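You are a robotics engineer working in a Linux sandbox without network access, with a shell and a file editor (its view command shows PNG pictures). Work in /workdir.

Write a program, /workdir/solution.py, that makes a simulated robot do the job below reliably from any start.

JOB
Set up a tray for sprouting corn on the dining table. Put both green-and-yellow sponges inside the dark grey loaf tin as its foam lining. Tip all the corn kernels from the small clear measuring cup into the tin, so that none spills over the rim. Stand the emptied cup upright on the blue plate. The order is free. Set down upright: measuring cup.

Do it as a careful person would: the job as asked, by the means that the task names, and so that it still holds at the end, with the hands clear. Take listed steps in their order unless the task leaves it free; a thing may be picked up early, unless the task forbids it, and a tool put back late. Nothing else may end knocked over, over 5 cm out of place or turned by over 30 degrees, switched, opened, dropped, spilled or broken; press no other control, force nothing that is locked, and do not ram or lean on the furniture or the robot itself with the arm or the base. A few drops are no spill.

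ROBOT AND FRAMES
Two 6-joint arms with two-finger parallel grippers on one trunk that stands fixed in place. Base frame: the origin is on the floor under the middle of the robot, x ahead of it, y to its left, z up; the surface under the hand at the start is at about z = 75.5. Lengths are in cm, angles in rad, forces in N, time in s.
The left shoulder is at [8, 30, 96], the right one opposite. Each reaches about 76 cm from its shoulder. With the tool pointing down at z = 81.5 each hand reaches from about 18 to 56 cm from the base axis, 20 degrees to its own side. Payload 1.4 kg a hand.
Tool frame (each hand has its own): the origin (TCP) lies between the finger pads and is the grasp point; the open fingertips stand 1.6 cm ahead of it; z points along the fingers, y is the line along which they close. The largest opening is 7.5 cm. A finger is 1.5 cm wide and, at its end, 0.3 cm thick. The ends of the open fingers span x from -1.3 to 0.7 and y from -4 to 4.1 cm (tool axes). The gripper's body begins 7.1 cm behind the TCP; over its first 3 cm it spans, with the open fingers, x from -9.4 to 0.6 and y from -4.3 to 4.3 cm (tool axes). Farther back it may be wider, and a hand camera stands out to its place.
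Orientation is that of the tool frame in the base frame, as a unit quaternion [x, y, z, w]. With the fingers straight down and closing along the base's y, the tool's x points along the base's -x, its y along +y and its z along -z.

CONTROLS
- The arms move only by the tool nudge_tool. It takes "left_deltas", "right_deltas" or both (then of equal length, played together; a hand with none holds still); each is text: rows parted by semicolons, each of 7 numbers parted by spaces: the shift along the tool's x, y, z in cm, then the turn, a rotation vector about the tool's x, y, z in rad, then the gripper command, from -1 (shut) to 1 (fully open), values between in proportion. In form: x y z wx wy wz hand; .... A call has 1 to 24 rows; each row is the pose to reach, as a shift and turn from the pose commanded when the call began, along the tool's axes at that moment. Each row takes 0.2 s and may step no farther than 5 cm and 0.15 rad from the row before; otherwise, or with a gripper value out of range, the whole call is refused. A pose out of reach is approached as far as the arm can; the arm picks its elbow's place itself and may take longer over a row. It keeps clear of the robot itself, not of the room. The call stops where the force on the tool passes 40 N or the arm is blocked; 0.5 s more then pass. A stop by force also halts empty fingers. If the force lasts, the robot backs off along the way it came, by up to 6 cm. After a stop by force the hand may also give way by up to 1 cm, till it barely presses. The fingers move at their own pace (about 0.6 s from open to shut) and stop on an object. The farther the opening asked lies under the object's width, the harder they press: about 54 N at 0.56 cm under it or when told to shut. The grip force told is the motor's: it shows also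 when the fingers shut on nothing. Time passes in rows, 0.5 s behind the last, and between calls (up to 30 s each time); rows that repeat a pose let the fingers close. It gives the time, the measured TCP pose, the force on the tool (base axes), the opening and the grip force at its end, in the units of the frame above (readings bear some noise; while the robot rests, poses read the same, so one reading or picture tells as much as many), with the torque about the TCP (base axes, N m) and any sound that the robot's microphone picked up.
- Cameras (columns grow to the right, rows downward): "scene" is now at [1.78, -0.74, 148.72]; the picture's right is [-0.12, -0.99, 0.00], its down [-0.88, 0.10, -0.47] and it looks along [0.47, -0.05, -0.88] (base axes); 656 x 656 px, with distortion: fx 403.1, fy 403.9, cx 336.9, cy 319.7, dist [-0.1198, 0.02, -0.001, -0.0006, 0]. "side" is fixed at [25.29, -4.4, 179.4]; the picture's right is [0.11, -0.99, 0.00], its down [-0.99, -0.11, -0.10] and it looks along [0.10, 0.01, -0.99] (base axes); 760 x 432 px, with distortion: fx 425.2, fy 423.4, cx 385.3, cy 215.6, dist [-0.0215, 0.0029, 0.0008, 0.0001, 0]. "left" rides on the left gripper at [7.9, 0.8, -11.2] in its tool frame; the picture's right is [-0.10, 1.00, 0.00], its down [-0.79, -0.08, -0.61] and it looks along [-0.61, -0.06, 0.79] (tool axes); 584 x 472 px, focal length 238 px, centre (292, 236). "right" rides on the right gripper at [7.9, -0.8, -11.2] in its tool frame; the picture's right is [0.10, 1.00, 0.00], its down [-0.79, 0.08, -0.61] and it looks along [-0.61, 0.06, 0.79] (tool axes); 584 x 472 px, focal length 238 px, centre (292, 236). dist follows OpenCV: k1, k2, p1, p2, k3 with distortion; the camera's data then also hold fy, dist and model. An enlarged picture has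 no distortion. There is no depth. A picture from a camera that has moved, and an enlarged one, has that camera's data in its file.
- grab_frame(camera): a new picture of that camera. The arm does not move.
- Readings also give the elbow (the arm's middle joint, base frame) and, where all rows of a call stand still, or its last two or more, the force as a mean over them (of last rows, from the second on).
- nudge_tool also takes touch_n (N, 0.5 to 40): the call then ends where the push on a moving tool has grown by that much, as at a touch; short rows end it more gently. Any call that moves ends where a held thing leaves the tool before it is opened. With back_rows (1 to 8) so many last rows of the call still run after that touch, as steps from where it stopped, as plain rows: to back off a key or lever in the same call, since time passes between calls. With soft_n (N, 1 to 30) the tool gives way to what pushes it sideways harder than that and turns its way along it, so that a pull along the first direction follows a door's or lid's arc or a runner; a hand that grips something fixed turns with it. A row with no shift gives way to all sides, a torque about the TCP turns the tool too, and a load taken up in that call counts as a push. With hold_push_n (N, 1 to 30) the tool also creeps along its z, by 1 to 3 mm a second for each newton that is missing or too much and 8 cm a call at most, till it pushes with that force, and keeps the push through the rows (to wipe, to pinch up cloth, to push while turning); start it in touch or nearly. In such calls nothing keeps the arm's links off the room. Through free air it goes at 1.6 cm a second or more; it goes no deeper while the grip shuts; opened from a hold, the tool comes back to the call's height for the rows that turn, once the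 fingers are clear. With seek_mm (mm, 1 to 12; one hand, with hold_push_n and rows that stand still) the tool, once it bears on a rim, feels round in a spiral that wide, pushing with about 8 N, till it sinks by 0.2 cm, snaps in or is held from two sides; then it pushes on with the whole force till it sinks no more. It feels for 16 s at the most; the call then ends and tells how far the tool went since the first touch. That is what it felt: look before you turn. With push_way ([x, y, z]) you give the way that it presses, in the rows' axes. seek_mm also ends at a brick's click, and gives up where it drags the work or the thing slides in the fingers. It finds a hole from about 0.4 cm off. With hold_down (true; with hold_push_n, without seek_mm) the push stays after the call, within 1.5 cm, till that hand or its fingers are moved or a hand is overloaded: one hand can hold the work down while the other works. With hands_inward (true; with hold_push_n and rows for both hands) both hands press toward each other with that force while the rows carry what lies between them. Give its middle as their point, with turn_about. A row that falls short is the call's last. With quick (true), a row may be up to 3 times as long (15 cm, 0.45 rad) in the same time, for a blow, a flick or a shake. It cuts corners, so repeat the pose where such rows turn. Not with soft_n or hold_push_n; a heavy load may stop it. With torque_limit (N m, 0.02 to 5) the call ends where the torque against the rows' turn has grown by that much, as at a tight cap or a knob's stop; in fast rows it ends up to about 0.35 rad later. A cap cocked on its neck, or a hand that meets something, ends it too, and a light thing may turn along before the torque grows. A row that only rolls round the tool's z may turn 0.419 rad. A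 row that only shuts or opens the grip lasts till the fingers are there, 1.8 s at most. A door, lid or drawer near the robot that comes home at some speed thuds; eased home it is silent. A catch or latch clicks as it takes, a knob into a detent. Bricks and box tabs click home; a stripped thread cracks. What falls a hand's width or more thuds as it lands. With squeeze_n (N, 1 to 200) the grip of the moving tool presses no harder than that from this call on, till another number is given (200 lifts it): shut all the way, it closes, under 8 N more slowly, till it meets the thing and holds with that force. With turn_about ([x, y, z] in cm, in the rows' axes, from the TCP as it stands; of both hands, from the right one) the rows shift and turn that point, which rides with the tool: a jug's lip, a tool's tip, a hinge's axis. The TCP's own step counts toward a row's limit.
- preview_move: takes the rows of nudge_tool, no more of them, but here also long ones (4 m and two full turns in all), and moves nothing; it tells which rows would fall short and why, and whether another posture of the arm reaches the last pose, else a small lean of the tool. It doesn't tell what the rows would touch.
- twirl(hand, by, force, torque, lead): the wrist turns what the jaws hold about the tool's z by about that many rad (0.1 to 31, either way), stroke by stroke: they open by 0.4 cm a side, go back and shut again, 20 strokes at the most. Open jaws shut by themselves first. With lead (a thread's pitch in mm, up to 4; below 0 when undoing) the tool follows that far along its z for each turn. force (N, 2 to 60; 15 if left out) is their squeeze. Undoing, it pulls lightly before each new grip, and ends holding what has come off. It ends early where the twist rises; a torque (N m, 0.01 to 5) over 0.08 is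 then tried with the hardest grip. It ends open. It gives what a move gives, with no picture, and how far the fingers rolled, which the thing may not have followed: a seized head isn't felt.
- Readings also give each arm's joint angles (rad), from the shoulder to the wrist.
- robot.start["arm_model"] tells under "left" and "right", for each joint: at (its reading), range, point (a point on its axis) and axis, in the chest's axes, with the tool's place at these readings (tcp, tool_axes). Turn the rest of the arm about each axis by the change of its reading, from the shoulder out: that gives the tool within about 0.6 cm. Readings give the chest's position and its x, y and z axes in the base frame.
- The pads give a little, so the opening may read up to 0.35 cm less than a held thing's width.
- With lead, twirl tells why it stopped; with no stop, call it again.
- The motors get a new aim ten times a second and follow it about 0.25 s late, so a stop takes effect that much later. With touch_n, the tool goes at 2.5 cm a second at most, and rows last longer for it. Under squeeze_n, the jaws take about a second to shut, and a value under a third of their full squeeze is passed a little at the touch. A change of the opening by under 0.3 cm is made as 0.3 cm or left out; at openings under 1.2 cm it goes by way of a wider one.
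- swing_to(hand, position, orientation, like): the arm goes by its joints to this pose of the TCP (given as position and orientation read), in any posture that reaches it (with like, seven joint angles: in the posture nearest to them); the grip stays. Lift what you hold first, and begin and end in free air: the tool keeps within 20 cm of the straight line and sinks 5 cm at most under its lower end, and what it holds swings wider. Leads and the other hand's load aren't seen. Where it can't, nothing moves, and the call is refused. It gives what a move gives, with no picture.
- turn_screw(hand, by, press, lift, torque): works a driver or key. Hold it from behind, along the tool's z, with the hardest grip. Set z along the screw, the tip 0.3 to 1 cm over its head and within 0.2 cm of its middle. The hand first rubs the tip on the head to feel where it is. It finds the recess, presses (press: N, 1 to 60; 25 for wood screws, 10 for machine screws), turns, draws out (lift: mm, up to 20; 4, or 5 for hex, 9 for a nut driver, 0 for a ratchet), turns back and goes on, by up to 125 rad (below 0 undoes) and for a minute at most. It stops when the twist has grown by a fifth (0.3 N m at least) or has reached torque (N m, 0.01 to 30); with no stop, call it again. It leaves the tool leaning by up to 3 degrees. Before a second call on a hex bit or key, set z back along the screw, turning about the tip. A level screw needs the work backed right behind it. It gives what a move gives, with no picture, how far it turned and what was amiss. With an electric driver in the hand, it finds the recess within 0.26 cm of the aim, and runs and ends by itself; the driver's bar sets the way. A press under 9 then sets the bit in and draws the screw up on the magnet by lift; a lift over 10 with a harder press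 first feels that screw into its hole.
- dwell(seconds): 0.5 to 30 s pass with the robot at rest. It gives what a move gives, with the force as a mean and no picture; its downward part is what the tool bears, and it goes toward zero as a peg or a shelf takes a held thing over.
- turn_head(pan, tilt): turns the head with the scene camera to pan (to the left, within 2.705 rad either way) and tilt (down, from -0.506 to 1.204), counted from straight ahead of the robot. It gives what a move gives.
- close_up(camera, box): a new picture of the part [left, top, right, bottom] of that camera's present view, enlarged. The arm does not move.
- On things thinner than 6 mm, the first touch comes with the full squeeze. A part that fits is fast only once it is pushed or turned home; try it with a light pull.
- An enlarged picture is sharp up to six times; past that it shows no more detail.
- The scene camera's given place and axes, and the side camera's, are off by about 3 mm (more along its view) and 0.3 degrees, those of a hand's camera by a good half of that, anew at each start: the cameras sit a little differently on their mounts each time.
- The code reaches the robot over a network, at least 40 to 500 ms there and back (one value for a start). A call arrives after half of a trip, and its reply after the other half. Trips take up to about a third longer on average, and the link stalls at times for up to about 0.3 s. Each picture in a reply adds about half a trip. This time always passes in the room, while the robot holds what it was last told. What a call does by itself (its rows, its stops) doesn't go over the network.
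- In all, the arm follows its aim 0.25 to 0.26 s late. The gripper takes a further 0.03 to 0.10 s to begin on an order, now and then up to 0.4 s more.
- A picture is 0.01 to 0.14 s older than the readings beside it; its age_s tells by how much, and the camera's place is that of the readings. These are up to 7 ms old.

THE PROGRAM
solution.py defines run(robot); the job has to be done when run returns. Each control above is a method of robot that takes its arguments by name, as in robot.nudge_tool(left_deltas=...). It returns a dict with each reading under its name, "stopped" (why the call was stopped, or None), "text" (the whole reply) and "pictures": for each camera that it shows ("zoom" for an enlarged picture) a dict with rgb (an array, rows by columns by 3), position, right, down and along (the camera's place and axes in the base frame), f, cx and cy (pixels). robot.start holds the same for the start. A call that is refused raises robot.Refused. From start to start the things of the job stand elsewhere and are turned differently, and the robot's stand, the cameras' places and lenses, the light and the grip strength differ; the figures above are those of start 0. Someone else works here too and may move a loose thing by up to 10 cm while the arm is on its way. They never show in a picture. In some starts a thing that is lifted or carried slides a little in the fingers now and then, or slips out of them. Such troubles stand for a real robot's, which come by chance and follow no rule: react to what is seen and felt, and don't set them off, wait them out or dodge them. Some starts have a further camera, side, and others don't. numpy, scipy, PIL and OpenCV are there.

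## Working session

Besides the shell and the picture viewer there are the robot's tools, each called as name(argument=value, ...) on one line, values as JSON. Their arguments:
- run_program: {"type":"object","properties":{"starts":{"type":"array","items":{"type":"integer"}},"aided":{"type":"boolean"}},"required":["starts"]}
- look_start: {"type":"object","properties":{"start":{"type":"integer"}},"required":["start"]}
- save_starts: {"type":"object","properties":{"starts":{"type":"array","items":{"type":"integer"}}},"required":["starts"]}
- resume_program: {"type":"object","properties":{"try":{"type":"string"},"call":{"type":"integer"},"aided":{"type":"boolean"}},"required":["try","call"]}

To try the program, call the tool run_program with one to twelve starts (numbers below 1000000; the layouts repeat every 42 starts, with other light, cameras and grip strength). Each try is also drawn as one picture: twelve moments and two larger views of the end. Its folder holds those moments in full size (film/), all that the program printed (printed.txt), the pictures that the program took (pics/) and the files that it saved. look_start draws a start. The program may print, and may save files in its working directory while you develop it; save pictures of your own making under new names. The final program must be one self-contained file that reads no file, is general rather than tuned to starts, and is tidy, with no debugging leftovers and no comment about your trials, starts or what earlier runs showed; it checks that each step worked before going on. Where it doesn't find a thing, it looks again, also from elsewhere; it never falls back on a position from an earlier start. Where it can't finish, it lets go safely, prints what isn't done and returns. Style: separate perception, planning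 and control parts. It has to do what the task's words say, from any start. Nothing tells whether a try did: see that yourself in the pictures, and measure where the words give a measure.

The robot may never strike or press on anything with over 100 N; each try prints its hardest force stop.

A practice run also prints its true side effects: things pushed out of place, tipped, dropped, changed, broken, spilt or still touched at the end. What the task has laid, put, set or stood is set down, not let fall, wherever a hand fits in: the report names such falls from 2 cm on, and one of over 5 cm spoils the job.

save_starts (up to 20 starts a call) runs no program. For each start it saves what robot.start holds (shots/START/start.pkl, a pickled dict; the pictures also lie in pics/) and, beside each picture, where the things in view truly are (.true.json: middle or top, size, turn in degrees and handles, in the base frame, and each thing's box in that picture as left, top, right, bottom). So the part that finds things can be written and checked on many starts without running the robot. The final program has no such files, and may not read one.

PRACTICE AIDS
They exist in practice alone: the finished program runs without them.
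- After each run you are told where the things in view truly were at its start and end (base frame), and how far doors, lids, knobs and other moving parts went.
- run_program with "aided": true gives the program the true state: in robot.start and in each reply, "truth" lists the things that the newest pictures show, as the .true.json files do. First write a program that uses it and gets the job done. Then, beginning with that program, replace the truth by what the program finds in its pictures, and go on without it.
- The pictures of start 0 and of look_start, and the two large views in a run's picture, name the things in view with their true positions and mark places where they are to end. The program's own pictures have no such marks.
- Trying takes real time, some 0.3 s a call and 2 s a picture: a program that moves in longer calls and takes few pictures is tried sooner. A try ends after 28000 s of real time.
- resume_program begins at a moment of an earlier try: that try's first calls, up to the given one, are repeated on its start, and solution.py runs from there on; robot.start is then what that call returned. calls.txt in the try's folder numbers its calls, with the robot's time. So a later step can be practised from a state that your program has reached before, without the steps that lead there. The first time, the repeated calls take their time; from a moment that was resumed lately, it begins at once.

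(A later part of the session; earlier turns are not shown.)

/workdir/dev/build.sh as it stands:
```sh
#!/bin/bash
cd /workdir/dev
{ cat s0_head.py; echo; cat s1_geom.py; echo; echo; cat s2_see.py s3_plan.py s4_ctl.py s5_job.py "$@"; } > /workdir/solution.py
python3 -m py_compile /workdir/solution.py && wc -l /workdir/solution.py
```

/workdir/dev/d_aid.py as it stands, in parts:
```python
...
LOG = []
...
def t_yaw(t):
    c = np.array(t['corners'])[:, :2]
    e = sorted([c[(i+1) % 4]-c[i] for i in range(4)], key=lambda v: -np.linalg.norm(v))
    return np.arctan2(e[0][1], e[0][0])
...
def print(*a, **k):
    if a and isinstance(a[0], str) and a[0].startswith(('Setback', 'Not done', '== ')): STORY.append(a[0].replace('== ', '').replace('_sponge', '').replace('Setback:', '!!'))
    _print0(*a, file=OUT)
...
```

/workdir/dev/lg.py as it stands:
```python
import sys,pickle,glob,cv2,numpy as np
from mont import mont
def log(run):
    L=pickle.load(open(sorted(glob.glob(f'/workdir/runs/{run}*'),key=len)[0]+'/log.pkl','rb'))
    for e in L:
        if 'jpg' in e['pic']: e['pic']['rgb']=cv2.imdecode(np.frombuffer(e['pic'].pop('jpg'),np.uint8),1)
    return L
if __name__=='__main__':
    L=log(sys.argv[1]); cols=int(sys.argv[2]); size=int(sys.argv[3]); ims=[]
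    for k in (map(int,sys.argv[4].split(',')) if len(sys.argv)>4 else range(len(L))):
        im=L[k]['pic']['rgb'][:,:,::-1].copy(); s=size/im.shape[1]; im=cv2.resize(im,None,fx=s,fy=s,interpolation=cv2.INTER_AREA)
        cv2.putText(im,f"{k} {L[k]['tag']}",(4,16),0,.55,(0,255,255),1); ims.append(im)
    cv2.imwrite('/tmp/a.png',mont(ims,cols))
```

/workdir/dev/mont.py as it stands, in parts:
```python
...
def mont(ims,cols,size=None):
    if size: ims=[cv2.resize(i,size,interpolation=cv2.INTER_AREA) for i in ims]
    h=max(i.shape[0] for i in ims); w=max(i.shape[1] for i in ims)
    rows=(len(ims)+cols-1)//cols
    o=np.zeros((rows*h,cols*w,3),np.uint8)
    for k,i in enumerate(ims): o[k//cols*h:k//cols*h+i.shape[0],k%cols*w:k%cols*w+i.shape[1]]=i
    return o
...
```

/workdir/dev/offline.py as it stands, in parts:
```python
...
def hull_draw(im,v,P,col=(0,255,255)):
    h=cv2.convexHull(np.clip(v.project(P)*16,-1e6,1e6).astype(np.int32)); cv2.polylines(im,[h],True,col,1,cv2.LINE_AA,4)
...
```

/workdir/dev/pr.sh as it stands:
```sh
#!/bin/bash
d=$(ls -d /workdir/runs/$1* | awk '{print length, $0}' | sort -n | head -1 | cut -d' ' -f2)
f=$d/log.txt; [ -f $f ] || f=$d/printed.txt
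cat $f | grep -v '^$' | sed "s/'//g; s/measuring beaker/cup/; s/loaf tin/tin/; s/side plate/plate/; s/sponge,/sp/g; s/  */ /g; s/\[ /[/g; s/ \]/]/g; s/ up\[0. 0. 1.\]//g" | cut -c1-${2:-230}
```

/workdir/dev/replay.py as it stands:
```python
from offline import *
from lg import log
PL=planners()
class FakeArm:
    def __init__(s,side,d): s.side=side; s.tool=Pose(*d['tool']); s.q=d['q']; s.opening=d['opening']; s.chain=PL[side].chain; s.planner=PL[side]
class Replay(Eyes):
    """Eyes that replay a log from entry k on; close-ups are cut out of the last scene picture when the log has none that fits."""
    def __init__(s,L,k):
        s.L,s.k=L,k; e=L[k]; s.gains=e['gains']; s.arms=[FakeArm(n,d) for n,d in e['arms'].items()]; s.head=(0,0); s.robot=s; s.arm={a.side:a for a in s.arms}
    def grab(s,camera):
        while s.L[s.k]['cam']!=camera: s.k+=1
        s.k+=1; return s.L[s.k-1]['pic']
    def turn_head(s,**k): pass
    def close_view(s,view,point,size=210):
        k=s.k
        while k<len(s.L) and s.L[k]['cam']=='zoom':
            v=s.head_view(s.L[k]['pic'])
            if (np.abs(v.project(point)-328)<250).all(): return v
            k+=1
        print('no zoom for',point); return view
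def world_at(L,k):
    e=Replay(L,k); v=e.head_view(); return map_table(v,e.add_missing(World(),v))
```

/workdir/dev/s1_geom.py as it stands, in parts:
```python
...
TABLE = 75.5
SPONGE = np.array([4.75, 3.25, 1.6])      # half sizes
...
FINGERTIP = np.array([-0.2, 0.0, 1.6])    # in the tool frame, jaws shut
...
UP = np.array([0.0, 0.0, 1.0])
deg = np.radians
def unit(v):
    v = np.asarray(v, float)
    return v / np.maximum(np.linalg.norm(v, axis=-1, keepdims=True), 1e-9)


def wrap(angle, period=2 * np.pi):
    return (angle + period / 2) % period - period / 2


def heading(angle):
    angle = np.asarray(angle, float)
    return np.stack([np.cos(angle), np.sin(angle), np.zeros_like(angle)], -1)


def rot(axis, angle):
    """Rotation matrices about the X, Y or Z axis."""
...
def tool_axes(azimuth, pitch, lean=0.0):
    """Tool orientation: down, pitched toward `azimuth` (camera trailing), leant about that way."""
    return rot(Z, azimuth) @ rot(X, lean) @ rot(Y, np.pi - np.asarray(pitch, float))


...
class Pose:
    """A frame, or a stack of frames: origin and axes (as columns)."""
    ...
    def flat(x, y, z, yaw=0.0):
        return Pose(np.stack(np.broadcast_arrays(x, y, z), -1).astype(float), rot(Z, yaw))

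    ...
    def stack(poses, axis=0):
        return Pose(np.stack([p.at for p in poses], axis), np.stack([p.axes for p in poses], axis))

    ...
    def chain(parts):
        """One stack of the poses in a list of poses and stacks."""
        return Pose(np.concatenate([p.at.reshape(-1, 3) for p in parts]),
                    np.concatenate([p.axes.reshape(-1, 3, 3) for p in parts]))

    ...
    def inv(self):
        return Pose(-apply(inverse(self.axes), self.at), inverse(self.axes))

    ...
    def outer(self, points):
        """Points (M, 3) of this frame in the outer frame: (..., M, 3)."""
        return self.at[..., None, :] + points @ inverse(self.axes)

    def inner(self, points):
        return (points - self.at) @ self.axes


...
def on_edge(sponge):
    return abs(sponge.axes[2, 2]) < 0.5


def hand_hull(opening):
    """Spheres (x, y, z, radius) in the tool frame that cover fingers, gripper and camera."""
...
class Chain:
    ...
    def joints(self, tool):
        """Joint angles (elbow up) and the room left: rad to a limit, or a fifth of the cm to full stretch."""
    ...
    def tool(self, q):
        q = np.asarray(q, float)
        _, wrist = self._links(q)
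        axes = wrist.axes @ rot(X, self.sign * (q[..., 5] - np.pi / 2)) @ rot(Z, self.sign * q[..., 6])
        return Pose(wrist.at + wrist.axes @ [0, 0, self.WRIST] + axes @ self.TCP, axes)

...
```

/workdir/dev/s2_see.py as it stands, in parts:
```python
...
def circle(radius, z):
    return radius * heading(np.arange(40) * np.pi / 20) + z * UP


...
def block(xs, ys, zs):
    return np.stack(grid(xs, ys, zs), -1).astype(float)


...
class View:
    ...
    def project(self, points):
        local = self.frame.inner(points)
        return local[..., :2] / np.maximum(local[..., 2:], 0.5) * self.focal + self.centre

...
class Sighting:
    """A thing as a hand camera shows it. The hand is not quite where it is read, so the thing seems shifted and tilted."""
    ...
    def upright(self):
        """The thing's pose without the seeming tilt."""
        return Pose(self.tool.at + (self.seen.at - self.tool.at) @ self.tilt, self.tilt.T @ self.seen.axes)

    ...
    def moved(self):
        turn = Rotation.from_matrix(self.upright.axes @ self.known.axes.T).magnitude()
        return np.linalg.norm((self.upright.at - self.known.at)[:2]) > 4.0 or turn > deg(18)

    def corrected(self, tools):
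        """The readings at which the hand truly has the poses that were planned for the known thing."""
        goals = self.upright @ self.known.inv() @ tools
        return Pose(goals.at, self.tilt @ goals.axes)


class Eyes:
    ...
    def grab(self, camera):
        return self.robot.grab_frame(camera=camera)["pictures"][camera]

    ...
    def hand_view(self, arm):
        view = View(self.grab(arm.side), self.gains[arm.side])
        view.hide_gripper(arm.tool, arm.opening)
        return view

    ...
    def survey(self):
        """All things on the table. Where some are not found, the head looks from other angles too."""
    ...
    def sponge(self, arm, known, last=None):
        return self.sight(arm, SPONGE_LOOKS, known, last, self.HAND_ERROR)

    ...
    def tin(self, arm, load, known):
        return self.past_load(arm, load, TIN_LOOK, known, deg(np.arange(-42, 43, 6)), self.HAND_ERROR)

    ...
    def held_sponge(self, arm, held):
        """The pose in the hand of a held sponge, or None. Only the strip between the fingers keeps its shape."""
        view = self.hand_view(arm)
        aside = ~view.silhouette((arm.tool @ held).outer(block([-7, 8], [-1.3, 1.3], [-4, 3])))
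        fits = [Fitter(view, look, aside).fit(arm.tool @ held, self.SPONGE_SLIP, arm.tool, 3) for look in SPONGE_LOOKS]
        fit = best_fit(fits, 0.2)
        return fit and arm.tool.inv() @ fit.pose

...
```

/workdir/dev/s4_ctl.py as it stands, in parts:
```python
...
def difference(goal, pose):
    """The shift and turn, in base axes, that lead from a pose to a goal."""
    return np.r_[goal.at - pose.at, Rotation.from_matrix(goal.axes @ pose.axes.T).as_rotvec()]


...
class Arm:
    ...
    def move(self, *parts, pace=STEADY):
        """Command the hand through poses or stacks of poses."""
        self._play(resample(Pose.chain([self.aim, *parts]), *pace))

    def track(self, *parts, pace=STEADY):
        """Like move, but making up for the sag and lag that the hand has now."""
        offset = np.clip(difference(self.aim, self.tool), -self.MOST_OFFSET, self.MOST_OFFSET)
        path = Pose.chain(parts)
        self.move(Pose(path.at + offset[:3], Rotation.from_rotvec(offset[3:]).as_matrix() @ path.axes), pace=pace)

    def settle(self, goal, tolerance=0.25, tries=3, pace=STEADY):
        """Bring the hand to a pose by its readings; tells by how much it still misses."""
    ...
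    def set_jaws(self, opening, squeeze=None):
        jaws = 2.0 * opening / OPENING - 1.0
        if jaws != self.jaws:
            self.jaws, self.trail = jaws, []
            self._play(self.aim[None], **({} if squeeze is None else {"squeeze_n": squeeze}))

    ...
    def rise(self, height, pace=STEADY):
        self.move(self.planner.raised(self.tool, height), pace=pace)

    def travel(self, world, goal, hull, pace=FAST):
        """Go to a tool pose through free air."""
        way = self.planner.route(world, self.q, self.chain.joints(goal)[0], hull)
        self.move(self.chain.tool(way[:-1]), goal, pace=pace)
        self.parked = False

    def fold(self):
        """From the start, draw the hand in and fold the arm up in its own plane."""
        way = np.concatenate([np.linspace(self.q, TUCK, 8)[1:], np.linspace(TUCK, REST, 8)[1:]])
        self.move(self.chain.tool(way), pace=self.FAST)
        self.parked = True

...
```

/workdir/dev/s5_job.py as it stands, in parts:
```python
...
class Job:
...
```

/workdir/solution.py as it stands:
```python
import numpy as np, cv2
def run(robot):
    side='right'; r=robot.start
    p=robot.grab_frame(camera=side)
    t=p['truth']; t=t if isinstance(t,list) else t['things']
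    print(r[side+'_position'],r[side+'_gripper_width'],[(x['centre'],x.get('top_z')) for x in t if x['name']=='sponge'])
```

```bash
cd /workdir/dev; ./build.sh d_aid.py; cat > t27.py <<'E'
from replay import *
import glob,os
runs=[os.path.basename(os.path.dirname(p)) for p in sorted(glob.glob('/workdir/runs/01[1-5]*/log.pkl'))]
for run in runs:
    L=log(run)
    for k,e in enumerate(L):
        if e['tag']!='tin' or len(e['args'][1])<50: continue
        side=e['cam']; 
        if not any(x['tag']=='held_sponge' for x in L[max(k-2,0):k]): continue
        R=Replay(L,k); arm=R.arm[side]
        known=Pose(*e['args'][2]); load=e['args'][1]
        s=R.tin(arm,load,known)
        j=max(i for i in range(k) if L[i]['tag']=='held_sponge')
        R.k=k; held=R.held_sponge(arm,Pose(*L[j]['args'][1]))
        tt=[t for t in e['truth'] if t['name']=='loaf tin']; sp=[t for t in e['truth'] if t['name']=='sponge' and t['centre'][2]>82]
        if s is None or held is None or not tt or not sp: print(run,k,'none',s is None,held is None,len(tt),len(sp)); continue
        T=Pose.flat(*tt[0]['centre'][:2],TABLE,deg(tt[0]['yaw']))
        if T.axes[:,0]@s.seen.axes[:,0]<0: T=T@Pose.flat(0,0,0,np.pi)
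        est=s.seen.inv()@arm.tool@held; tru=T.inner(np.array(sp[0]['centre']))
        out=unit(T.inv().axes@(T.at-arm.chain.root))
        sg=np.array([np.sign(out[0]),np.sign(out[1]),1])
        print(run,k,'pitch%.0f'%np.degrees(np.arccos(-arm.tool.axes[2,2])),'w',arm.opening,'true',tru*sg,'err',(est.at-tru)*sg,'yaw%.0f'%np.degrees(wrap(est.yaw,np.pi)),'top',round(sp[0]['top_z']-sp[0]['centre'][2],1))
E
python3 t27.py
```

```text
1754 /workdir/solution.py
011_start2 10 pitch21 w 3.17 true [-5.1 -0.2 12.5] err [ 0.43 -0.46 -0.1 ] yaw89 top 1.9
011_start2 12 pitch21 w 3.17 true [-5.1  0.1  9.4] err [ 0.41 -0.3  -0.29] yaw90 top 2.0
011_start2 20 pitch19 w 3.37 true [ 2.9 -0.  12.4] err [ 0.26 -0.23 -0.36] yaw90 top 2.0
011_start2 22 pitch21 w 3.37 true [3.1 0.4 9.5] err [ 0.24 -0.36 -0.43] yaw89 top 1.9
012_start0 11 pitch33 w 3.28 true [-4.95 -0.28 12.6 ] err [-0.29 -0.13 -0.47] yaw-87 top 2.1
012_start0 13 pitch33 w 3.28 true [-4.24 -0.14 10.1 ] err [-0.34  0.04 -0.69] yaw-89 top 2.0
012_start0 29 pitch45 w 3.3 true [ 5.87  0.35 12.6 ] err [-0.05 -0.52 -0.14] yaw-90 top 2.0
012_start0 31 pitch46 w 3.3 true [5.09 0.42 9.2 ] err [-0.13 -0.24 -0.28] yaw89 top 1.9
012_start1 10 pitch35 w 3.04 true [-4.6  -0.07 12.3 ] err [ 0.09 -0.58 -0.28] yaw-89 top 2.0
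012_start1 12 pitch36 w 3.04 true [-4.53  0.42  9.5 ] err [ 0.14 -0.33 -0.38] yaw-90 top 2.1
012_start1 26 pitch46 w 3.0 true [ 5.66  0.14 11.4 ] err [-0.47 -1.    0.03] yaw-89 top 2.0
012_start1 28 pitch47 w 3.0 true [5.3  0.64 9.5 ] err [-0.65 -0.86  0.02] yaw89 top 2.0
012_start12 10 pitch44 w 2.81 true [-4.17 -0.21 11.9 ] err [ 0.48 -0.48 -0.21] yaw89 top 2.0
012_start12 12 pitch44 w 2.81 true [-4.81  0.42  9.7 ] err [ 0.24 -0.56 -0.38] yaw90 top 2.0
012_start25 10 pitch60 w 3.04 true [-6.8  0.3 16.2] err [ 0.2  -0.61 -0.33] yaw84 top 2.8
012_start25 12 pitch60 w 3.04 true [-6.4  0.4  8.8] err [-0.   -1.4  -0.14] yaw89 top 2.7
015_start12 10 pitch43 w 2.77 true [-4.17 -0.21 11.8 ] err [ 0.31 -0.84 -0.22] yaw88 top 2.1
015_start12 12 pitch44 w 2.77 true [-4.67  0.71  9.8 ] err [ 0.46 -0.18 -0.37] yaw-89 top 2.0
015_start12 28 pitch46 w 3.2 true [ 4.67 -0.42 11.8 ] err [-0.03 -0.34 -0.16] yaw89 top 2.0
015_start12 30 pitch49 w 3.2 true [4.74 0.49 9.6 ] err [ 0.23 -0.52 -0.21] yaw89 top 2.0
015_start17 11 pitch47 w 3.21 true [ 3.17 -0.32 15.  ] err [ 0.4   0.9  -0.73] yaw90 top 2.3
015_start17 13 pitch44 w 3.21 true [ 4.09 -0.78  9.4 ] err [ 0.3   0.57 -0.76] yaw-90 top 2.2
015_start18 10 pitch62 w 3.07 true [ 3.89 -0.   13.9 ] err [-0.04 -0.77 -0.28] yaw90 top 2.3
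015_start18 12 pitch61 w 3.07 true [4.37 0.92 9.4 ] err [ 0.16 -1.11 -0.44] yaw89 top 2.2
015_start24 10 pitch27 w 2.58 true [-3.5  1.1 12.7] err [-0.22 -0.96  0.09] yaw88 top 2.0
015_start24 12 none False True 1 1
015_start25 14 pitch38 w 3.2 true [-4.8  0.2 12.2] err [ 0.04 -0.03 -0.33] yaw-89 top 2.0
015_start25 16 pitch40 w 3.2 true [-4.6 -0.3  9.5] err [ 0.09  0.26 -0.55] yaw-90 top 1.9
015_start3 10 pitch47 w 2.89 true [ 5.74 -0.05 13.7 ] err [-0.35  0.3  -0.54] yaw-2 top 2.3
015_start3 12 pitch47 w 2.89 true [ 5.35 -0.52  8.8 ] err [ 0.05  0.24 -0.48] yaw0 top 2.2
015_start40 10 pitch42 w 3.1 true [-4.31 -0.92 13.5 ] err [ 0.14  0.74 -0.49] yaw90 top 2.0
015_start40 12 pitch41 w 3.1 true [-4.6  -0.92  9.7 ] err [-0.07 -0.13 -0.56] yaw-90 top 2.0
015_start5 16 pitch46 w 2.7 true [-3.1 -0.5 12.9] err [-0.47 -0.38 -0.53] yaw89 top 2.2
015_start5 18 pitch47 w 2.7 true [-4.3 -0.1  8.9] err [-0.54 -0.05 -0.62] yaw88 top 2.2
015_start5 45 pitch25 w 3.0 true [ 4.8 -1.5 13. ] err [-1.79  0.4  -0.35] yaw-1 top 2.9
015_start5 47 pitch25 w 3.0 true [ 4.9 -0.2  8.8] err [-1.55  0.29 -0.16] yaw0 top 3.0
```

```bash
cd /workdir/dev; cat > t28.py <<'E'
from replay import *
ims=[]
for run,k in (('012_start25',12),('015_start18',12),('012_start1',28),('015_start17',11),('015_start40',10),('015_start5',47)):
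    L=log(run); e=L[k]; side=e['cam']
    R=Replay(L,k); arm=R.arm[side]
    known=Pose(*e['args'][2]); load=e['args'][1]
    s=R.tin(arm,load,known)
    j=max(i for i in range(k) if L[i]['tag']=='held_sponge')
    R.k=k; held=R.held_sponge(arm,Pose(*L[j]['args'][1]))
    R.k=k; v=R.hand_view(arm); im=np.clip((v.rgb[:,:,::-1]/255)**0.7*255,0,255).astype(np.uint8).copy()
    hull_draw(im,v,s.seen.outer(TIN_BODY)); 
    for p in v.project(s.seen.outer(TIN_OPENING)): cv2.circle(im,tuple(int(round(u)) for u in p),1,(0,0,255),-1)
    hull_draw(im,v,(arm.tool@held).outer(SPONGE_BODY),(255,255,0)); hull_draw(im,v,(arm.tool@held).outer(SPONGE_PAD),(255,0,255))
    ims.append(im[:330])
cv2.imwrite('/tmp/a.png',mont(ims,3))
E
python3 t28.py
```

```text
(no output)
```

View /tmp/a.png

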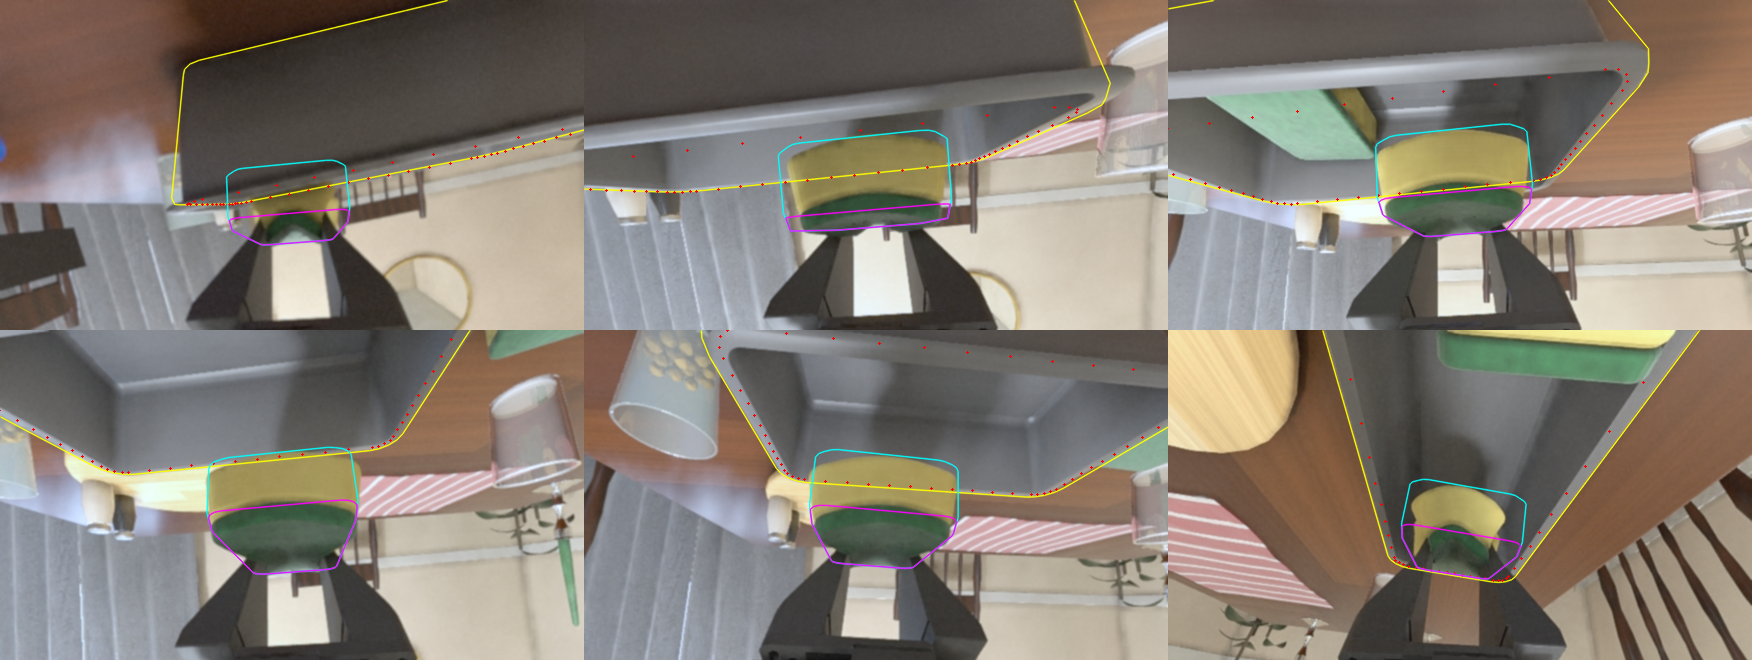

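```bash
cd /workdir/dev; cat d_drag.py; for r in 015_start3 015_start40 015_start25 015_start17 015_start18 015_start12 015_start5; do echo "--- $r"; ./pr.sh $r 200 | awk '/^== slide_sponge.*above=True/{f=1;n++} /scene survey/{f=0} f&&n<=1' | grep -v "fits\|shot" | head -8 | cut -c1-170; done
```

```text
def true_sponge(near):
    th = [t for t in LOG[-1]['truth'] if t['name'] == 'sponge']
    t = min(th, key=lambda t: np.linalg.norm(np.array(t['centre'])[:2] - near[:2]))
    c = t['centre']
    if c[2] > 78: return Pose(np.array(c, float), rot(Z, t_yaw(t)) @ rot(X, np.pi / 2))
    return Pose.flat(c[0], c[1], c[2], t_yaw(t))

def experiment(robot):
    job = Job(robot); arm = job.arms['left']
    for a in job.arms.values(): a.fold()
    job.survey()
    sp = true_sponge(np.array([80., 20, 0])); world = replace(job.world, sponges=(sp,)); hub = np.array([60., 33, 77.1])
    rng = np.random.default_rng(int(sp.at[0] * 10))
    arm.set_jaws(0.0)
    first = True
    for n in range(26):
        if on_edge(sp):
            side = -1 if (hub - sp.at) @ sp.axes[:, 2] < 0 else 1
            way = side * sp.axes[:, 2]
            start = sp.at + 2.0 * UP - 3.6 * way; end = start + 7.0 * way; kind = 'topple'; opening = 0.0; press = 0; b = c = 0
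            pitch, roll = 35, 0
        else:
            to_hub = np.arctan2(*(hub - sp.at)[1::-1])
            rel = rng.choice([0, 45, 90, 90]) * rng.choice([-1, 1])
            ang = min((sp.yaw + deg(rel) + k * np.pi for k in (0, 1)), key=lambda a: abs(wrap(a - to_hub)))
            if n < 2: ang = to_hub
            way = heading(ang); lateral = np.cross(UP, way)
            b = rng.choice([-0.5, 0.3, 1.2]) if n > 1 else 1.2
            c = rng.choice([0, 0, 1.0, -1.0]) if n > 1 else 0
            opening = rng.choice([0.0, 0.0, 3.0]) if n > 1 else 0.0
            press = rng.choice([0.9, 1.8]) if n > 1 else 1.8
            pitch, roll = (50, 0) if opening else [(50, 0), (62, 85), (62, -85)][rng.integers(3) if n > 1 else 1]
            start = sp.at + SPONGE[2] * UP - b * way + c * lateral; end = start + 7.0 * way; kind = 'drag'
        bearing = np.arctan2(*(sp.at - arm.chain.root)[1::-1])
        axes = tool_axes(bearing, deg(pitch)) @ rot(Z, deg(roll))
        T = lambda p: Pose(p - axes @ FINGERTIP, axes)
        arm.set_jaws(opening)
        arm.travel(world, T(start + 6 * UP), hand_hull(opening))
        seen = job.eyes.sponge(arm, sp)
        if seen is None: break
        arm.settle(seen.corrected(T(start + (1.5 if kind == 'drag' else 5) * UP)), 0.3, 2)
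        seen = job.eyes.sponge(arm, sp, seen) or seen
        if kind == 'drag':
            arm.track(seen.corrected(T(start - press * UP)), pace=arm.SLOW)
        else:
            arm.settle(seen.corrected(T(start)), 0.4, 2)
        tip0 = (sp @ seen.upright.inv()).outer(arm.tool.outer(FINGERTIP[None]))[0]; f0 = arm.force
        arm.move(arm.aim.moved(end - start), pace=arm.SLOW)
        tip1 = (sp @ seen.upright.inv()).outer(arm.tool.outer(FINGERTIP[None]))[0]
        arm.rise(7.0)
        job.eyes.grab('left'); new = true_sponge(sp.at)
        lateral = np.cross(UP, way); F = np.stack([way, lateral, UP])
        new = new if abs(wrap(new.yaw - sp.yaw)) < np.pi / 2 or on_edge(new) else new @ Pose.flat(0, 0, 0, np.pi)
        print(f'RES {kind} rel{np.degrees(wrap(np.arctan2(way[1], way[0]) - sp.yaw, np.pi)):4.0f} vs_arm{np.degrees(wrap(np.arctan2(way[1], way[0]) - bearing)):5.0f} open{opening:.0f} press{press} p{pitch} r{roll} b{b} c{c} tip0 {F @ (tip0 - sp.at)} tipmove {F @ (tip1 - tip0)} spmove {F @ (new.at - sp.at)} turn {np.degrees(wrap(new.yaw - sp.yaw, np.pi)):.0f} slip {new.inner(tip1)[:2] - sp.inner(tip0)[:2]}')
        sp = new; world = replace(world, sponges=(sp,))
_run0 = experiment
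--- 015_start3
== slide_sponge ([75.13 6.62 77.1] yaw110, Slide above=True from [72.92 7.13 79.72] to [63.01 11.68 79.72] end [66.04 10.79 77.1] yaw110)
 t56.4 left n1 at[27.42 44.66 133.] off[-0.06 -0.03 -0.06] [0. 0.2 -0.1] F[0.4 -1.7 0.7] w0.0 gf38.4 room0.64
 t63.3 left n28 at[72.86 7.28 86.03] off[-0.06 0.15 0.31] [0.2 0.2 0.] F[0.4 -0.6 0.5] w0.0 gf39.0 room0.27
 -> sponge (0.2s) seen [75.02 6.13 77.64] yaw113 up[-0.01 0. 1.] upright [74.94 6.17 77.62] shift [-0.18 -0.45 0.52] moved False
 t64.8 left n2 at[73.03 6.54 82.51] off[0.26 0.11 1.09] [-0.4 -0.8 -0.2] F[-11.4 5.4 2.8] w0.0 gf38.9 room0.30
 t65.7 left n1 at[72.79 6.54 81.85] off[0.34 0.06 1.21] [-0.4 -1. -0.2] F[-4.3 2.4 1.3] w0.0 gf39.0 room0.30
 -> sponge (0.2s) seen [74.95 5.91 77.48] yaw113 up[-0.01 -0. 1.] upright [74.9 5.91 77.45] shift [-0.22 -0.71 0.35] moved False
 t67.6 left n4 at[73.33 6.18 79.65] off[1. -0.07 2.59] [-0.9 -2.7 -0.3] F[-10.1 4. 3.4] w0.0 gf38.6 room0.29
--- 015_start40
== slide_sponge ([77.01 3.31 77.1] yaw44, Slide above=True from [75.33 3.29 79.5] to [67.8 11.18 79.5] end [70.11 10.55 77.1] yaw44)
 t50.6 left n1 at[27.37 44.81 133.13] off[-0.09 0.11 0.04] [-0.3 0.6 0.2] F[1.3 -0.8 -0.2] w0.0 gf41.3 room0.64
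 t58.2 left n31 at[75.65 3.26 85.81] off[0.32 -0.03 0.31] [-0. 0.1 0.1] F[0.8 -0.6 0.4] w0.0 gf41.2 room0.20
 -> sponge (0.1s) seen [77.66 3.4 78.39] yaw41 up[-0.01 -0.01 1.] upright [77.62 3.35 78.38] shift [0.6 0.04 1.28] moved False
 t59.7 left n2 at[75.81 3.23 82.35] off[0.2 -0.22 0.38] [0. -0.1 0.3] F[-11.7 2.8 3.] w0.0 gf41.0 room0.16
 -> sponge (0.2s) seen [77.9 3.87 78.32] yaw42 up[-0.02 -0. 1.] upright [77.84 3.87 78.29] shift [0.83 0.56 1.19] moved False
 t61.5 left n4 at[76.44 3.85 80.61] off[0.48 -0.28 2.11] [-0.8 -2. -0.2] F[-2.7 -0.3 4.] w0.0 gf40.7 room0.08
 t64.4 left n11 at[68.75 11.79 78.37] off[0.03 -0.48 -0.13] [-0.1 -0.3 -0.3] F[7. -2.2 -2.1] w0.0 gf40.6 room0.29
--- 015_start25
== slide_sponge ([75.98 -36.11 77.1] yaw61, Slide above=True from [74.59 -35.84 79.72] to [63.69 -36.1 79.72] end [65.98 -36.34 77.1] yaw61)
 t111.6 right n26 at[74.46 -35.99 85.94] off[-0.13 -0.15 0.22] [-0.2 0.6 -0.2] F[-4.1 1.1 -0.9] w0.0 gf30.2 room0.56
 -> sponge (0.2s) seen [76.73 -35.99 77.52] yaw63 up[-0.01 -0.01 1.] upright [76.62 -36.08 77.49] shift [0.65 0.03 0.39] moved False
 t112.8 right n2 at[75.28 -35.59 81.78] off[-0.07 0.12 0.4] [-0.1 0.2 -0.3] F[-15.2 2.2 2.9] w0.0 gf30.7 room0.52
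 -> sponge (0.2s) seen [76.8 -36.12 77.43] yaw64 up[-0.02 -0.01 1.] upright [76.72 -36.16 77.41] shift [0.74 -0.05 0.31] moved False
 t114.6 right n4 at[75.88 -35.84 79.72] off[0.49 0.23 1.89] [0.3 -1.6 -0.3] F[-10.5 1.8 4.5] w0.0 gf30.8 room0.48
 t117.4 right n11 at[64.44 -36.49 77.31] off[-0.07 0.29 -0.52] [0.2 0.4 -0.] F[4.1 -0.3 -2.6] w0.0 gf30.5 room0.62
 t118.7 right n3 at[64.23 -36.41 82.96] off[-0.21 0.08 -0.85] [0.2 0.5 0.1] F[3.8 -0.5 -4.2] w0.0 gf29.9 room0.61
--- 015_start17
== slide_sponge ([72.85 11.08 77.1] yaw117, Slide above=True from [70.84 12.74 79.77] to [61.69 18.66 79.77] end [64.45 16.51 77.1] yaw117)
 t87.7 left n28 at[70.69 12.82 86.17] off[-0.15 0.08 0.4] [0. 0. 0.] F[5.4 -0.1 -0.4] w0.0 gf29.0 room0.40
 -> sponge (0.2s) seen [72.52 10.98 76.54] yaw113 up[0.05 -0.01 1.] upright [73.03 10.88 76.67] shift [0.17 -0.2 -0.43] moved False
 t89.3 left n3 at[71.05 12.51 80.29] off[-0.23 -0.09 -0.15] [0.3 1. 0.3] F[-1.2 -0.6 0.9] w0.0 gf29.3 room0.01
 t90.1 left n1 at[71.36 12.47 80.89] off[-0.01 -0.29 -0.1] [0.2 0.4 0.2] F[9. -0.7 -1.8] w0.0 gf29.3 room0.04
 -> sponge (0.2s) seen [70.7 11.64 74.78] yaw113 up[0.13 -0.02 0.99] upright [71.51 11.52 74.76] shift [-1.35 0.43 -2.34] moved False
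 t92.3 left n6 at[71.17 12.95 79.59] off[1.54 -0.66 3.86] [-1.4 -6. -0.4] F[2.1 -1.2 1.9] w0.0 gf28.9 room0.07
 t95.3 left n11 at[61.49 19. 76.62] off[0.56 -1.19 0.89] [-1.9 -2.9 -1.4] F[3.6 -2. -2.] w0.0 gf28.6 room0.77
--- 015_start18
== slide_sponge ([82.48 20.18 77.1] yaw-1, Slide above=True from [79.68 20.83 79.5] to [69.21 23.85 79.5] end [72.87 22.95 77.1] yaw-1)
 t86.0 left n33 at[79.36 21.08 85.74] off[-0.32 0.25 0.24] [-0.2 0.5 0.] F[-15.4 2.6 3.8] w0.0 gf19.0 room0.21
 -> sponge (0.2s) seen [82.91 20.48 77.73] yaw-2 up[-0. -0. 1.] upright [82.88 20.45 77.73] shift [0.41 0.28 0.63] moved False
 t87.6 left n2 at[80.29 20.82 81.99] off[-0.12 -0.08 0.61] [-0.2 -0.1 0.5] F[-16.2 2.7 3.9] w0.0 gf19.9 room0.13
 t88.5 left n1 at[80.07 21.11 81.08] off[-0.15 -0.12 0.07] [-0.2 -0.1 0.1] F[12.1 -2. -3.] w0.0 gf19.2 room0.16
 -> sponge (0.2s) seen [82.84 20.89 77.72] yaw-2 up[-0. 0. 1.] upright [82.83 20.91 77.71] shift [0.36 0.73 0.61] moved False
 t90.2 left n3 at[80.51 21.31 80.07] off[0.31 -0.42 1.83] [-0.2 -1.8 -0.2] F[-5.2 0.3 3.5] w0.0 gf19.6 room0.11
 t93.1 left n11 at[69.89 24.75 78.21] off[0.1 -0.2 -0.03] [-0.1 -0.7 0.4] F[6.5 -0.9 -3.6] w0.0 gf18.6 room0.18
--- 015_start12
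== slide_sponge ([76.5 11.1 77.1] yaw154, Slide above=True from [73.87 11.08 79.72] to [65.7 18.3 79.72] end [69. 17.71 77.1] yaw154)
 t92.0 left n28 at[74.03 10.55 86.57] off[0.16 -0.53 0.85] [0. -0.4 -0.1] F[-16.3 4.1 0.5] w0.0 gf40.1 room0.32
 -> sponge (0.2s) seen [78.16 10.65 78.65] yaw157 up[-0.03 0.02 1.] upright [77.91 10.78 78.53] shift [1.41 -0.32 1.43] moved False
 t93.7 left n2 at[75.08 10.86 82.38] off[-0.05 -0.27 0.59] [-0.1 -0.1 -0.4] F[-15.6 5.5 1.7] w0.0 gf39.9 room0.20
 t94.6 left n1 at[75.41 10.81 82.91] off[0.08 -0.06 0.86] [-0.4 -0.4 -0.4] F[-11. 4.5 1.6] w0.0 gf39.0 room0.16
 -> sponge (0.2s) seen [78.07 10.5 78.59] yaw157 up[-0.03 0.01 1.] upright [77.93 10.53 78.5] shift [1.42 -0.57 1.4] moved False
 t96.7 left n4 at[75.97 10.32 80.75] off[0.74 -0.08 2.29] [-0.9 -2.4 -0.1] F[0.2 0.4 1.6] w0.0 gf40.7 room0.11
 t99.7 left n11 at[67.82 16.15 80.57] off[1.23 -0.9 2.11] [-1.9 -4.2 -0.3] F[8.1 -2.8 -3.2] w0.0 gf39.4 room0.33
--- 015_start5
== slide_sponge ([78.85 -29.68 77.1] yaw-3, Slide above=True from [76.8 -30.77 79.5] to [73.15 -34.04 79.5] end [75.87 -32.35 77.1] yaw-3)
 t93.8 right n1 at[27.36 -44.58 132.92] off[-0.12 0.09 -0.18] [0.2 0.4 -0.2] F[-0.6 -1.7 0.9] w0.0 gf31.0 room0.64
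 t100.7 right n29 at[76.9 -30.62 85.61] off[0.1 0.15 0.11] [0. 0.4 -0.1] F[-14.3 2.7 1.8] w0.0 gf30.2 room0.22
 -> sponge (0.2s) seen [77.42 -28.73 77.68] yaw-5 up[-0. -0. 1.] upright [77.41 -28.75 77.67] shift [-1.44 0.93 0.57] moved False
 t101.9 right n2 at[75.28 -30.01 80.18] off[0.06 -0.08 -1.28] [-0.2 0.3 0.1] F[12.8 -3. -3.6] w0.0 gf29.8 room0.47
 t102.8 right n1 at[75.25 -29.79 81.81] off[-0.02 -0.08 -1.04] [0.1 0.4 -0.] F[-6.8 0.8 0.] w0.0 gf29.9 room0.46
 -> sponge (0.1s) seen [77.58 -28.77 77.52] yaw-5 up[0.03 0.02 1.] upright [77.72 -28.69 77.62] shift [-1.13 0.98 0.52] moved False
 t104.3 right n4 at[75.74 -29.85 80.32] off[0.1 -0.22 1.07] [0.3 -0.7 -0.1] F[-11.4 1.1 3.4] w0.0 gf30.2 room0.46
```

```bash
cd /workdir/dev; cat > d_drag.py <<'E'

def true_sponge(near):
    th = [t for t in LOG[-1]['truth'] if t['name'] == 'sponge']
    t = min(th, key=lambda t: np.linalg.norm(np.array(t['centre'])[:2] - near[:2]))
    c = t['centre']
    if c[2] > 79.6: return Pose(np.array(c, float), rot(Z, t_yaw(t) + np.pi / 2) @ rot(Y, np.pi / 2))
    if c[2] > 78: return Pose(np.array(c, float), rot(Z, t_yaw(t)) @ rot(X, np.pi / 2))
    return Pose.flat(c[0], c[1], c[2], t_yaw(t))

def experiment(robot):
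    job = Job(robot); arm = job.arms['left']
    for a in job.arms.values(): a.fold()
    job.survey()
    sp = true_sponge(np.array([80., 20, 0])); world = replace(job.world, sponges=(sp,)); hub = np.array([73., 24, 77.1])
    rng = np.random.default_rng(int(sp.at[0] * 10))
    arm.set_jaws(0.0)
    for n in range(34):
        bearing = np.arctan2(*(sp.at - arm.chain.root)[1::-1]); out = heading(bearing)
        inward = (sp.at - hub) @ out > 0
        half = np.abs(sp.axes[2]) @ SPONGE
        press = 1.8
        if on_edge(sp):
            way = sp.axes[:, 2] * (1 if (sp.axes[:, 2] @ out < 0) == inward else -1)
            start = sp.at + half * UP; length = half + 3; kind = 'roll'; m = 0; press = 1.2
            pitch, roll = 55, 85
        else:
            way = unit(unit(-out if inward else out) * 6 + ((hub - sp.at) @ np.cross(UP, out)) * np.cross(UP, out))
            w = sp.inv().axes @ way
            m = rng.choice([0.7, 1.2, 1.7]) if inward else 2.0
            pts = block(np.arange(-3.5, 3.6, 0.1), np.arange(-2.3, 2.31, 0.1), [SPONGE[2]])
            ok = (SPONGE[:2] - np.abs(pts[:, :2] + 3.2 * w[:2])).min(1) >= m - 0.05
            pts = pts[ok]; mm = (SPONGE[:2] - np.abs(pts[:, :2] + 3.2 * w[:2])).min(1)
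            k = (np.abs(mm - m) * 5 + np.abs(np.cross(pts, w)[:, 2]) + 0.2 * np.linalg.norm(pts[:, :2], axis=1)).argmin()
            start = sp.outer(pts[k][None])[0]; length = 5.0; kind = 'in' if inward else 'out'
            press = rng.choice([1.1, 1.8]) if inward else 1.5
            pitch, roll = [(55, 85), (62, 45), (62, 85), (68, 85)][rng.integers(4)] if inward else (50, 60)
        end = start + length * way
        axes = tool_axes(bearing, deg(pitch)) @ rot(Z, deg(roll))
        T = lambda p: Pose(p - axes @ FINGERTIP, axes)
        if arm.chain.joints(T(start))[1] < 0.02:
            pitch = 66; axes = tool_axes(bearing, deg(pitch)) @ rot(Z, deg(85))
        arm.travel(world, T(start + 5 * UP), hand_hull(0.0))
        seen = job.eyes.sponge(arm, sp)
        if seen is None: seen = Sighting(sp, sp, arm.tool); print('RES not seen')
        arm.settle(seen.corrected(T(start + 1.5 * UP)), 0.3, 2)
        s2 = job.eyes.sponge(arm, sp, seen) or seen
        if np.linalg.norm(s2.upright.at - seen.upright.at) < 1.2: seen = s2
        arm.track(seen.corrected(T(start - press * UP)), pace=arm.SLOW)
        tip0 = (sp @ seen.upright.inv()).outer(arm.tool.outer(FINGERTIP[None]))[0]; lag = difference(arm.tool, arm.aim)[2]
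        s3 = job.eyes.sponge(arm, sp, seen) or seen
        tipv = (sp @ s3.seen.inv()).outer(arm.tool.outer(FINGERTIP[None]))[0]
        arm.move(arm.aim.moved(end - start), pace=arm.SLOW)
        tip1 = (sp @ seen.upright.inv()).outer(arm.tool.outer(FINGERTIP[None]))[0]
        job.eyes.grab('left'); tz = [t['top_z'] for t in LOG[-1]['truth'] if t['name'] == 'sponge' and t['centre'][1] > 12]
        arm.rise(7.0)
        job.eyes.grab('left'); new = true_sponge(sp.at)
        lateral = np.cross(UP, way); F = np.stack([way, lateral, UP])
        print(f'RES {kind:4s} rel{np.degrees(wrap(np.arctan2(way[1], way[0]) - sp.yaw, np.pi)):4.0f} m{m} press{press} p{pitch} r{roll} skid {(F @ (tip0 - start)).round(1)} vis {(F @ (tipv - start)).round(1)} lag{lag:.1f} tipmove {(F @ (tip1 - tip0)).round(1)} spmove {(F @ (new.at - sp.at)).round(1)} top{tz} turn {np.degrees(wrap(new.yaw - sp.yaw, np.pi)):.0f}')
        sp = new; world = replace(world, sponges=(sp,))
_run0 = experiment
E
./build.sh d_aid.py d_drag.py
```

```text
1814 /workdir/solution.py
```

run_program(starts=[6,26], aided=true)

```text
start 6: the program ran to its end; ended at 471 s after 376 calls; force stops 0; side effects: none; picture: runs/018_start6/film.png
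truly, at the start (base frame, cm): sponge middle [42.8, 8.0, 77.1]; loaf tin middle [57.3, 2.1, 79.0], turned -135.0 degrees; sponge middle [75.8, 22.2, 77.1]; measuring beaker middle [52.2, -16.5, 79.3], turned -59.0 degrees; side plate middle [29.0, -6.6, 76.6], turned 53.0 degrees; salt shaker middle [59.3, -24.9, 81.5], turned -135.0 degrees; pepper shaker middle [62.9, -28.5, 81.5], turned -135.0 degrees; serving turntable middle [68.6, -19.1, 77.7], turned to -0.0 degrees (shut 0.0, open 360.0)
truly, at the end (base frame, cm): sponge middle [42.8, 8.0, 77.1]; loaf tin middle [57.3, 2.1, 79.0], turned -135.0 degrees; sponge middle [74.3, 24.3, 77.1]; measuring beaker middle [52.2, -16.5, 79.3], turned -59.0 degrees; side plate middle [29.0, -6.6, 76.6], turned 53.0 degrees; juice glass middle [88.4, 17.7, 80.0], turned -135.0 degrees; serving turntable middle [68.6, -19.1, 77.7], turned to -0.0 degrees (shut 0.0, open 360.0)
truly, parts that move: serving turntable turns from 0 (shut) to 360 (open) degrees: -0 at the start, -0 to -0 on the way, -0 at the end

start 26: the program ran to its end; ended at 390 s after 377 calls; force stops 0; side effects: none; picture: runs/018_start26/film.png
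truly, at the start (base frame, cm): sponge middle [40.0, 9.7, 77.1]; loaf tin middle [63.0, 2.1, 79.0], turned -141.0 degrees; sponge middle [74.2, 18.9, 77.1]; measuring beaker middle [46.6, -20.7, 79.3], turned 7.0 degrees; side plate middle [26.6, -9.5, 76.6], turned 136.0 degrees; salt shaker middle [55.7, -28.5, 81.5], turned -135.0 degrees; pepper shaker middle [59.4, -32.1, 81.5], turned -135.0 degrees; serving turntable middle [65.1, -22.6, 77.7], turned to -0.0 degrees (shut 0.0, open 360.0)
truly, at the end (base frame, cm): sponge middle [40.0, 9.7, 77.1]; loaf tin middle [63.1, 1.9, 79.0], turned -142.0 degrees; sponge middle [76.4, 23.8, 77.1]; measuring beaker middle [46.6, -20.7, 79.3], turned 7.0 degrees; side plate middle [26.6, -9.5, 76.6], turned 136.0 degrees; juice glass middle [84.9, 14.1, 80.0], turned -135.0 degrees
truly, parts that move: serving turntable turns from 0 (shut) to 360 (open) degrees: -0 at the start, -0 to -0 on the way, -0 at the end
```

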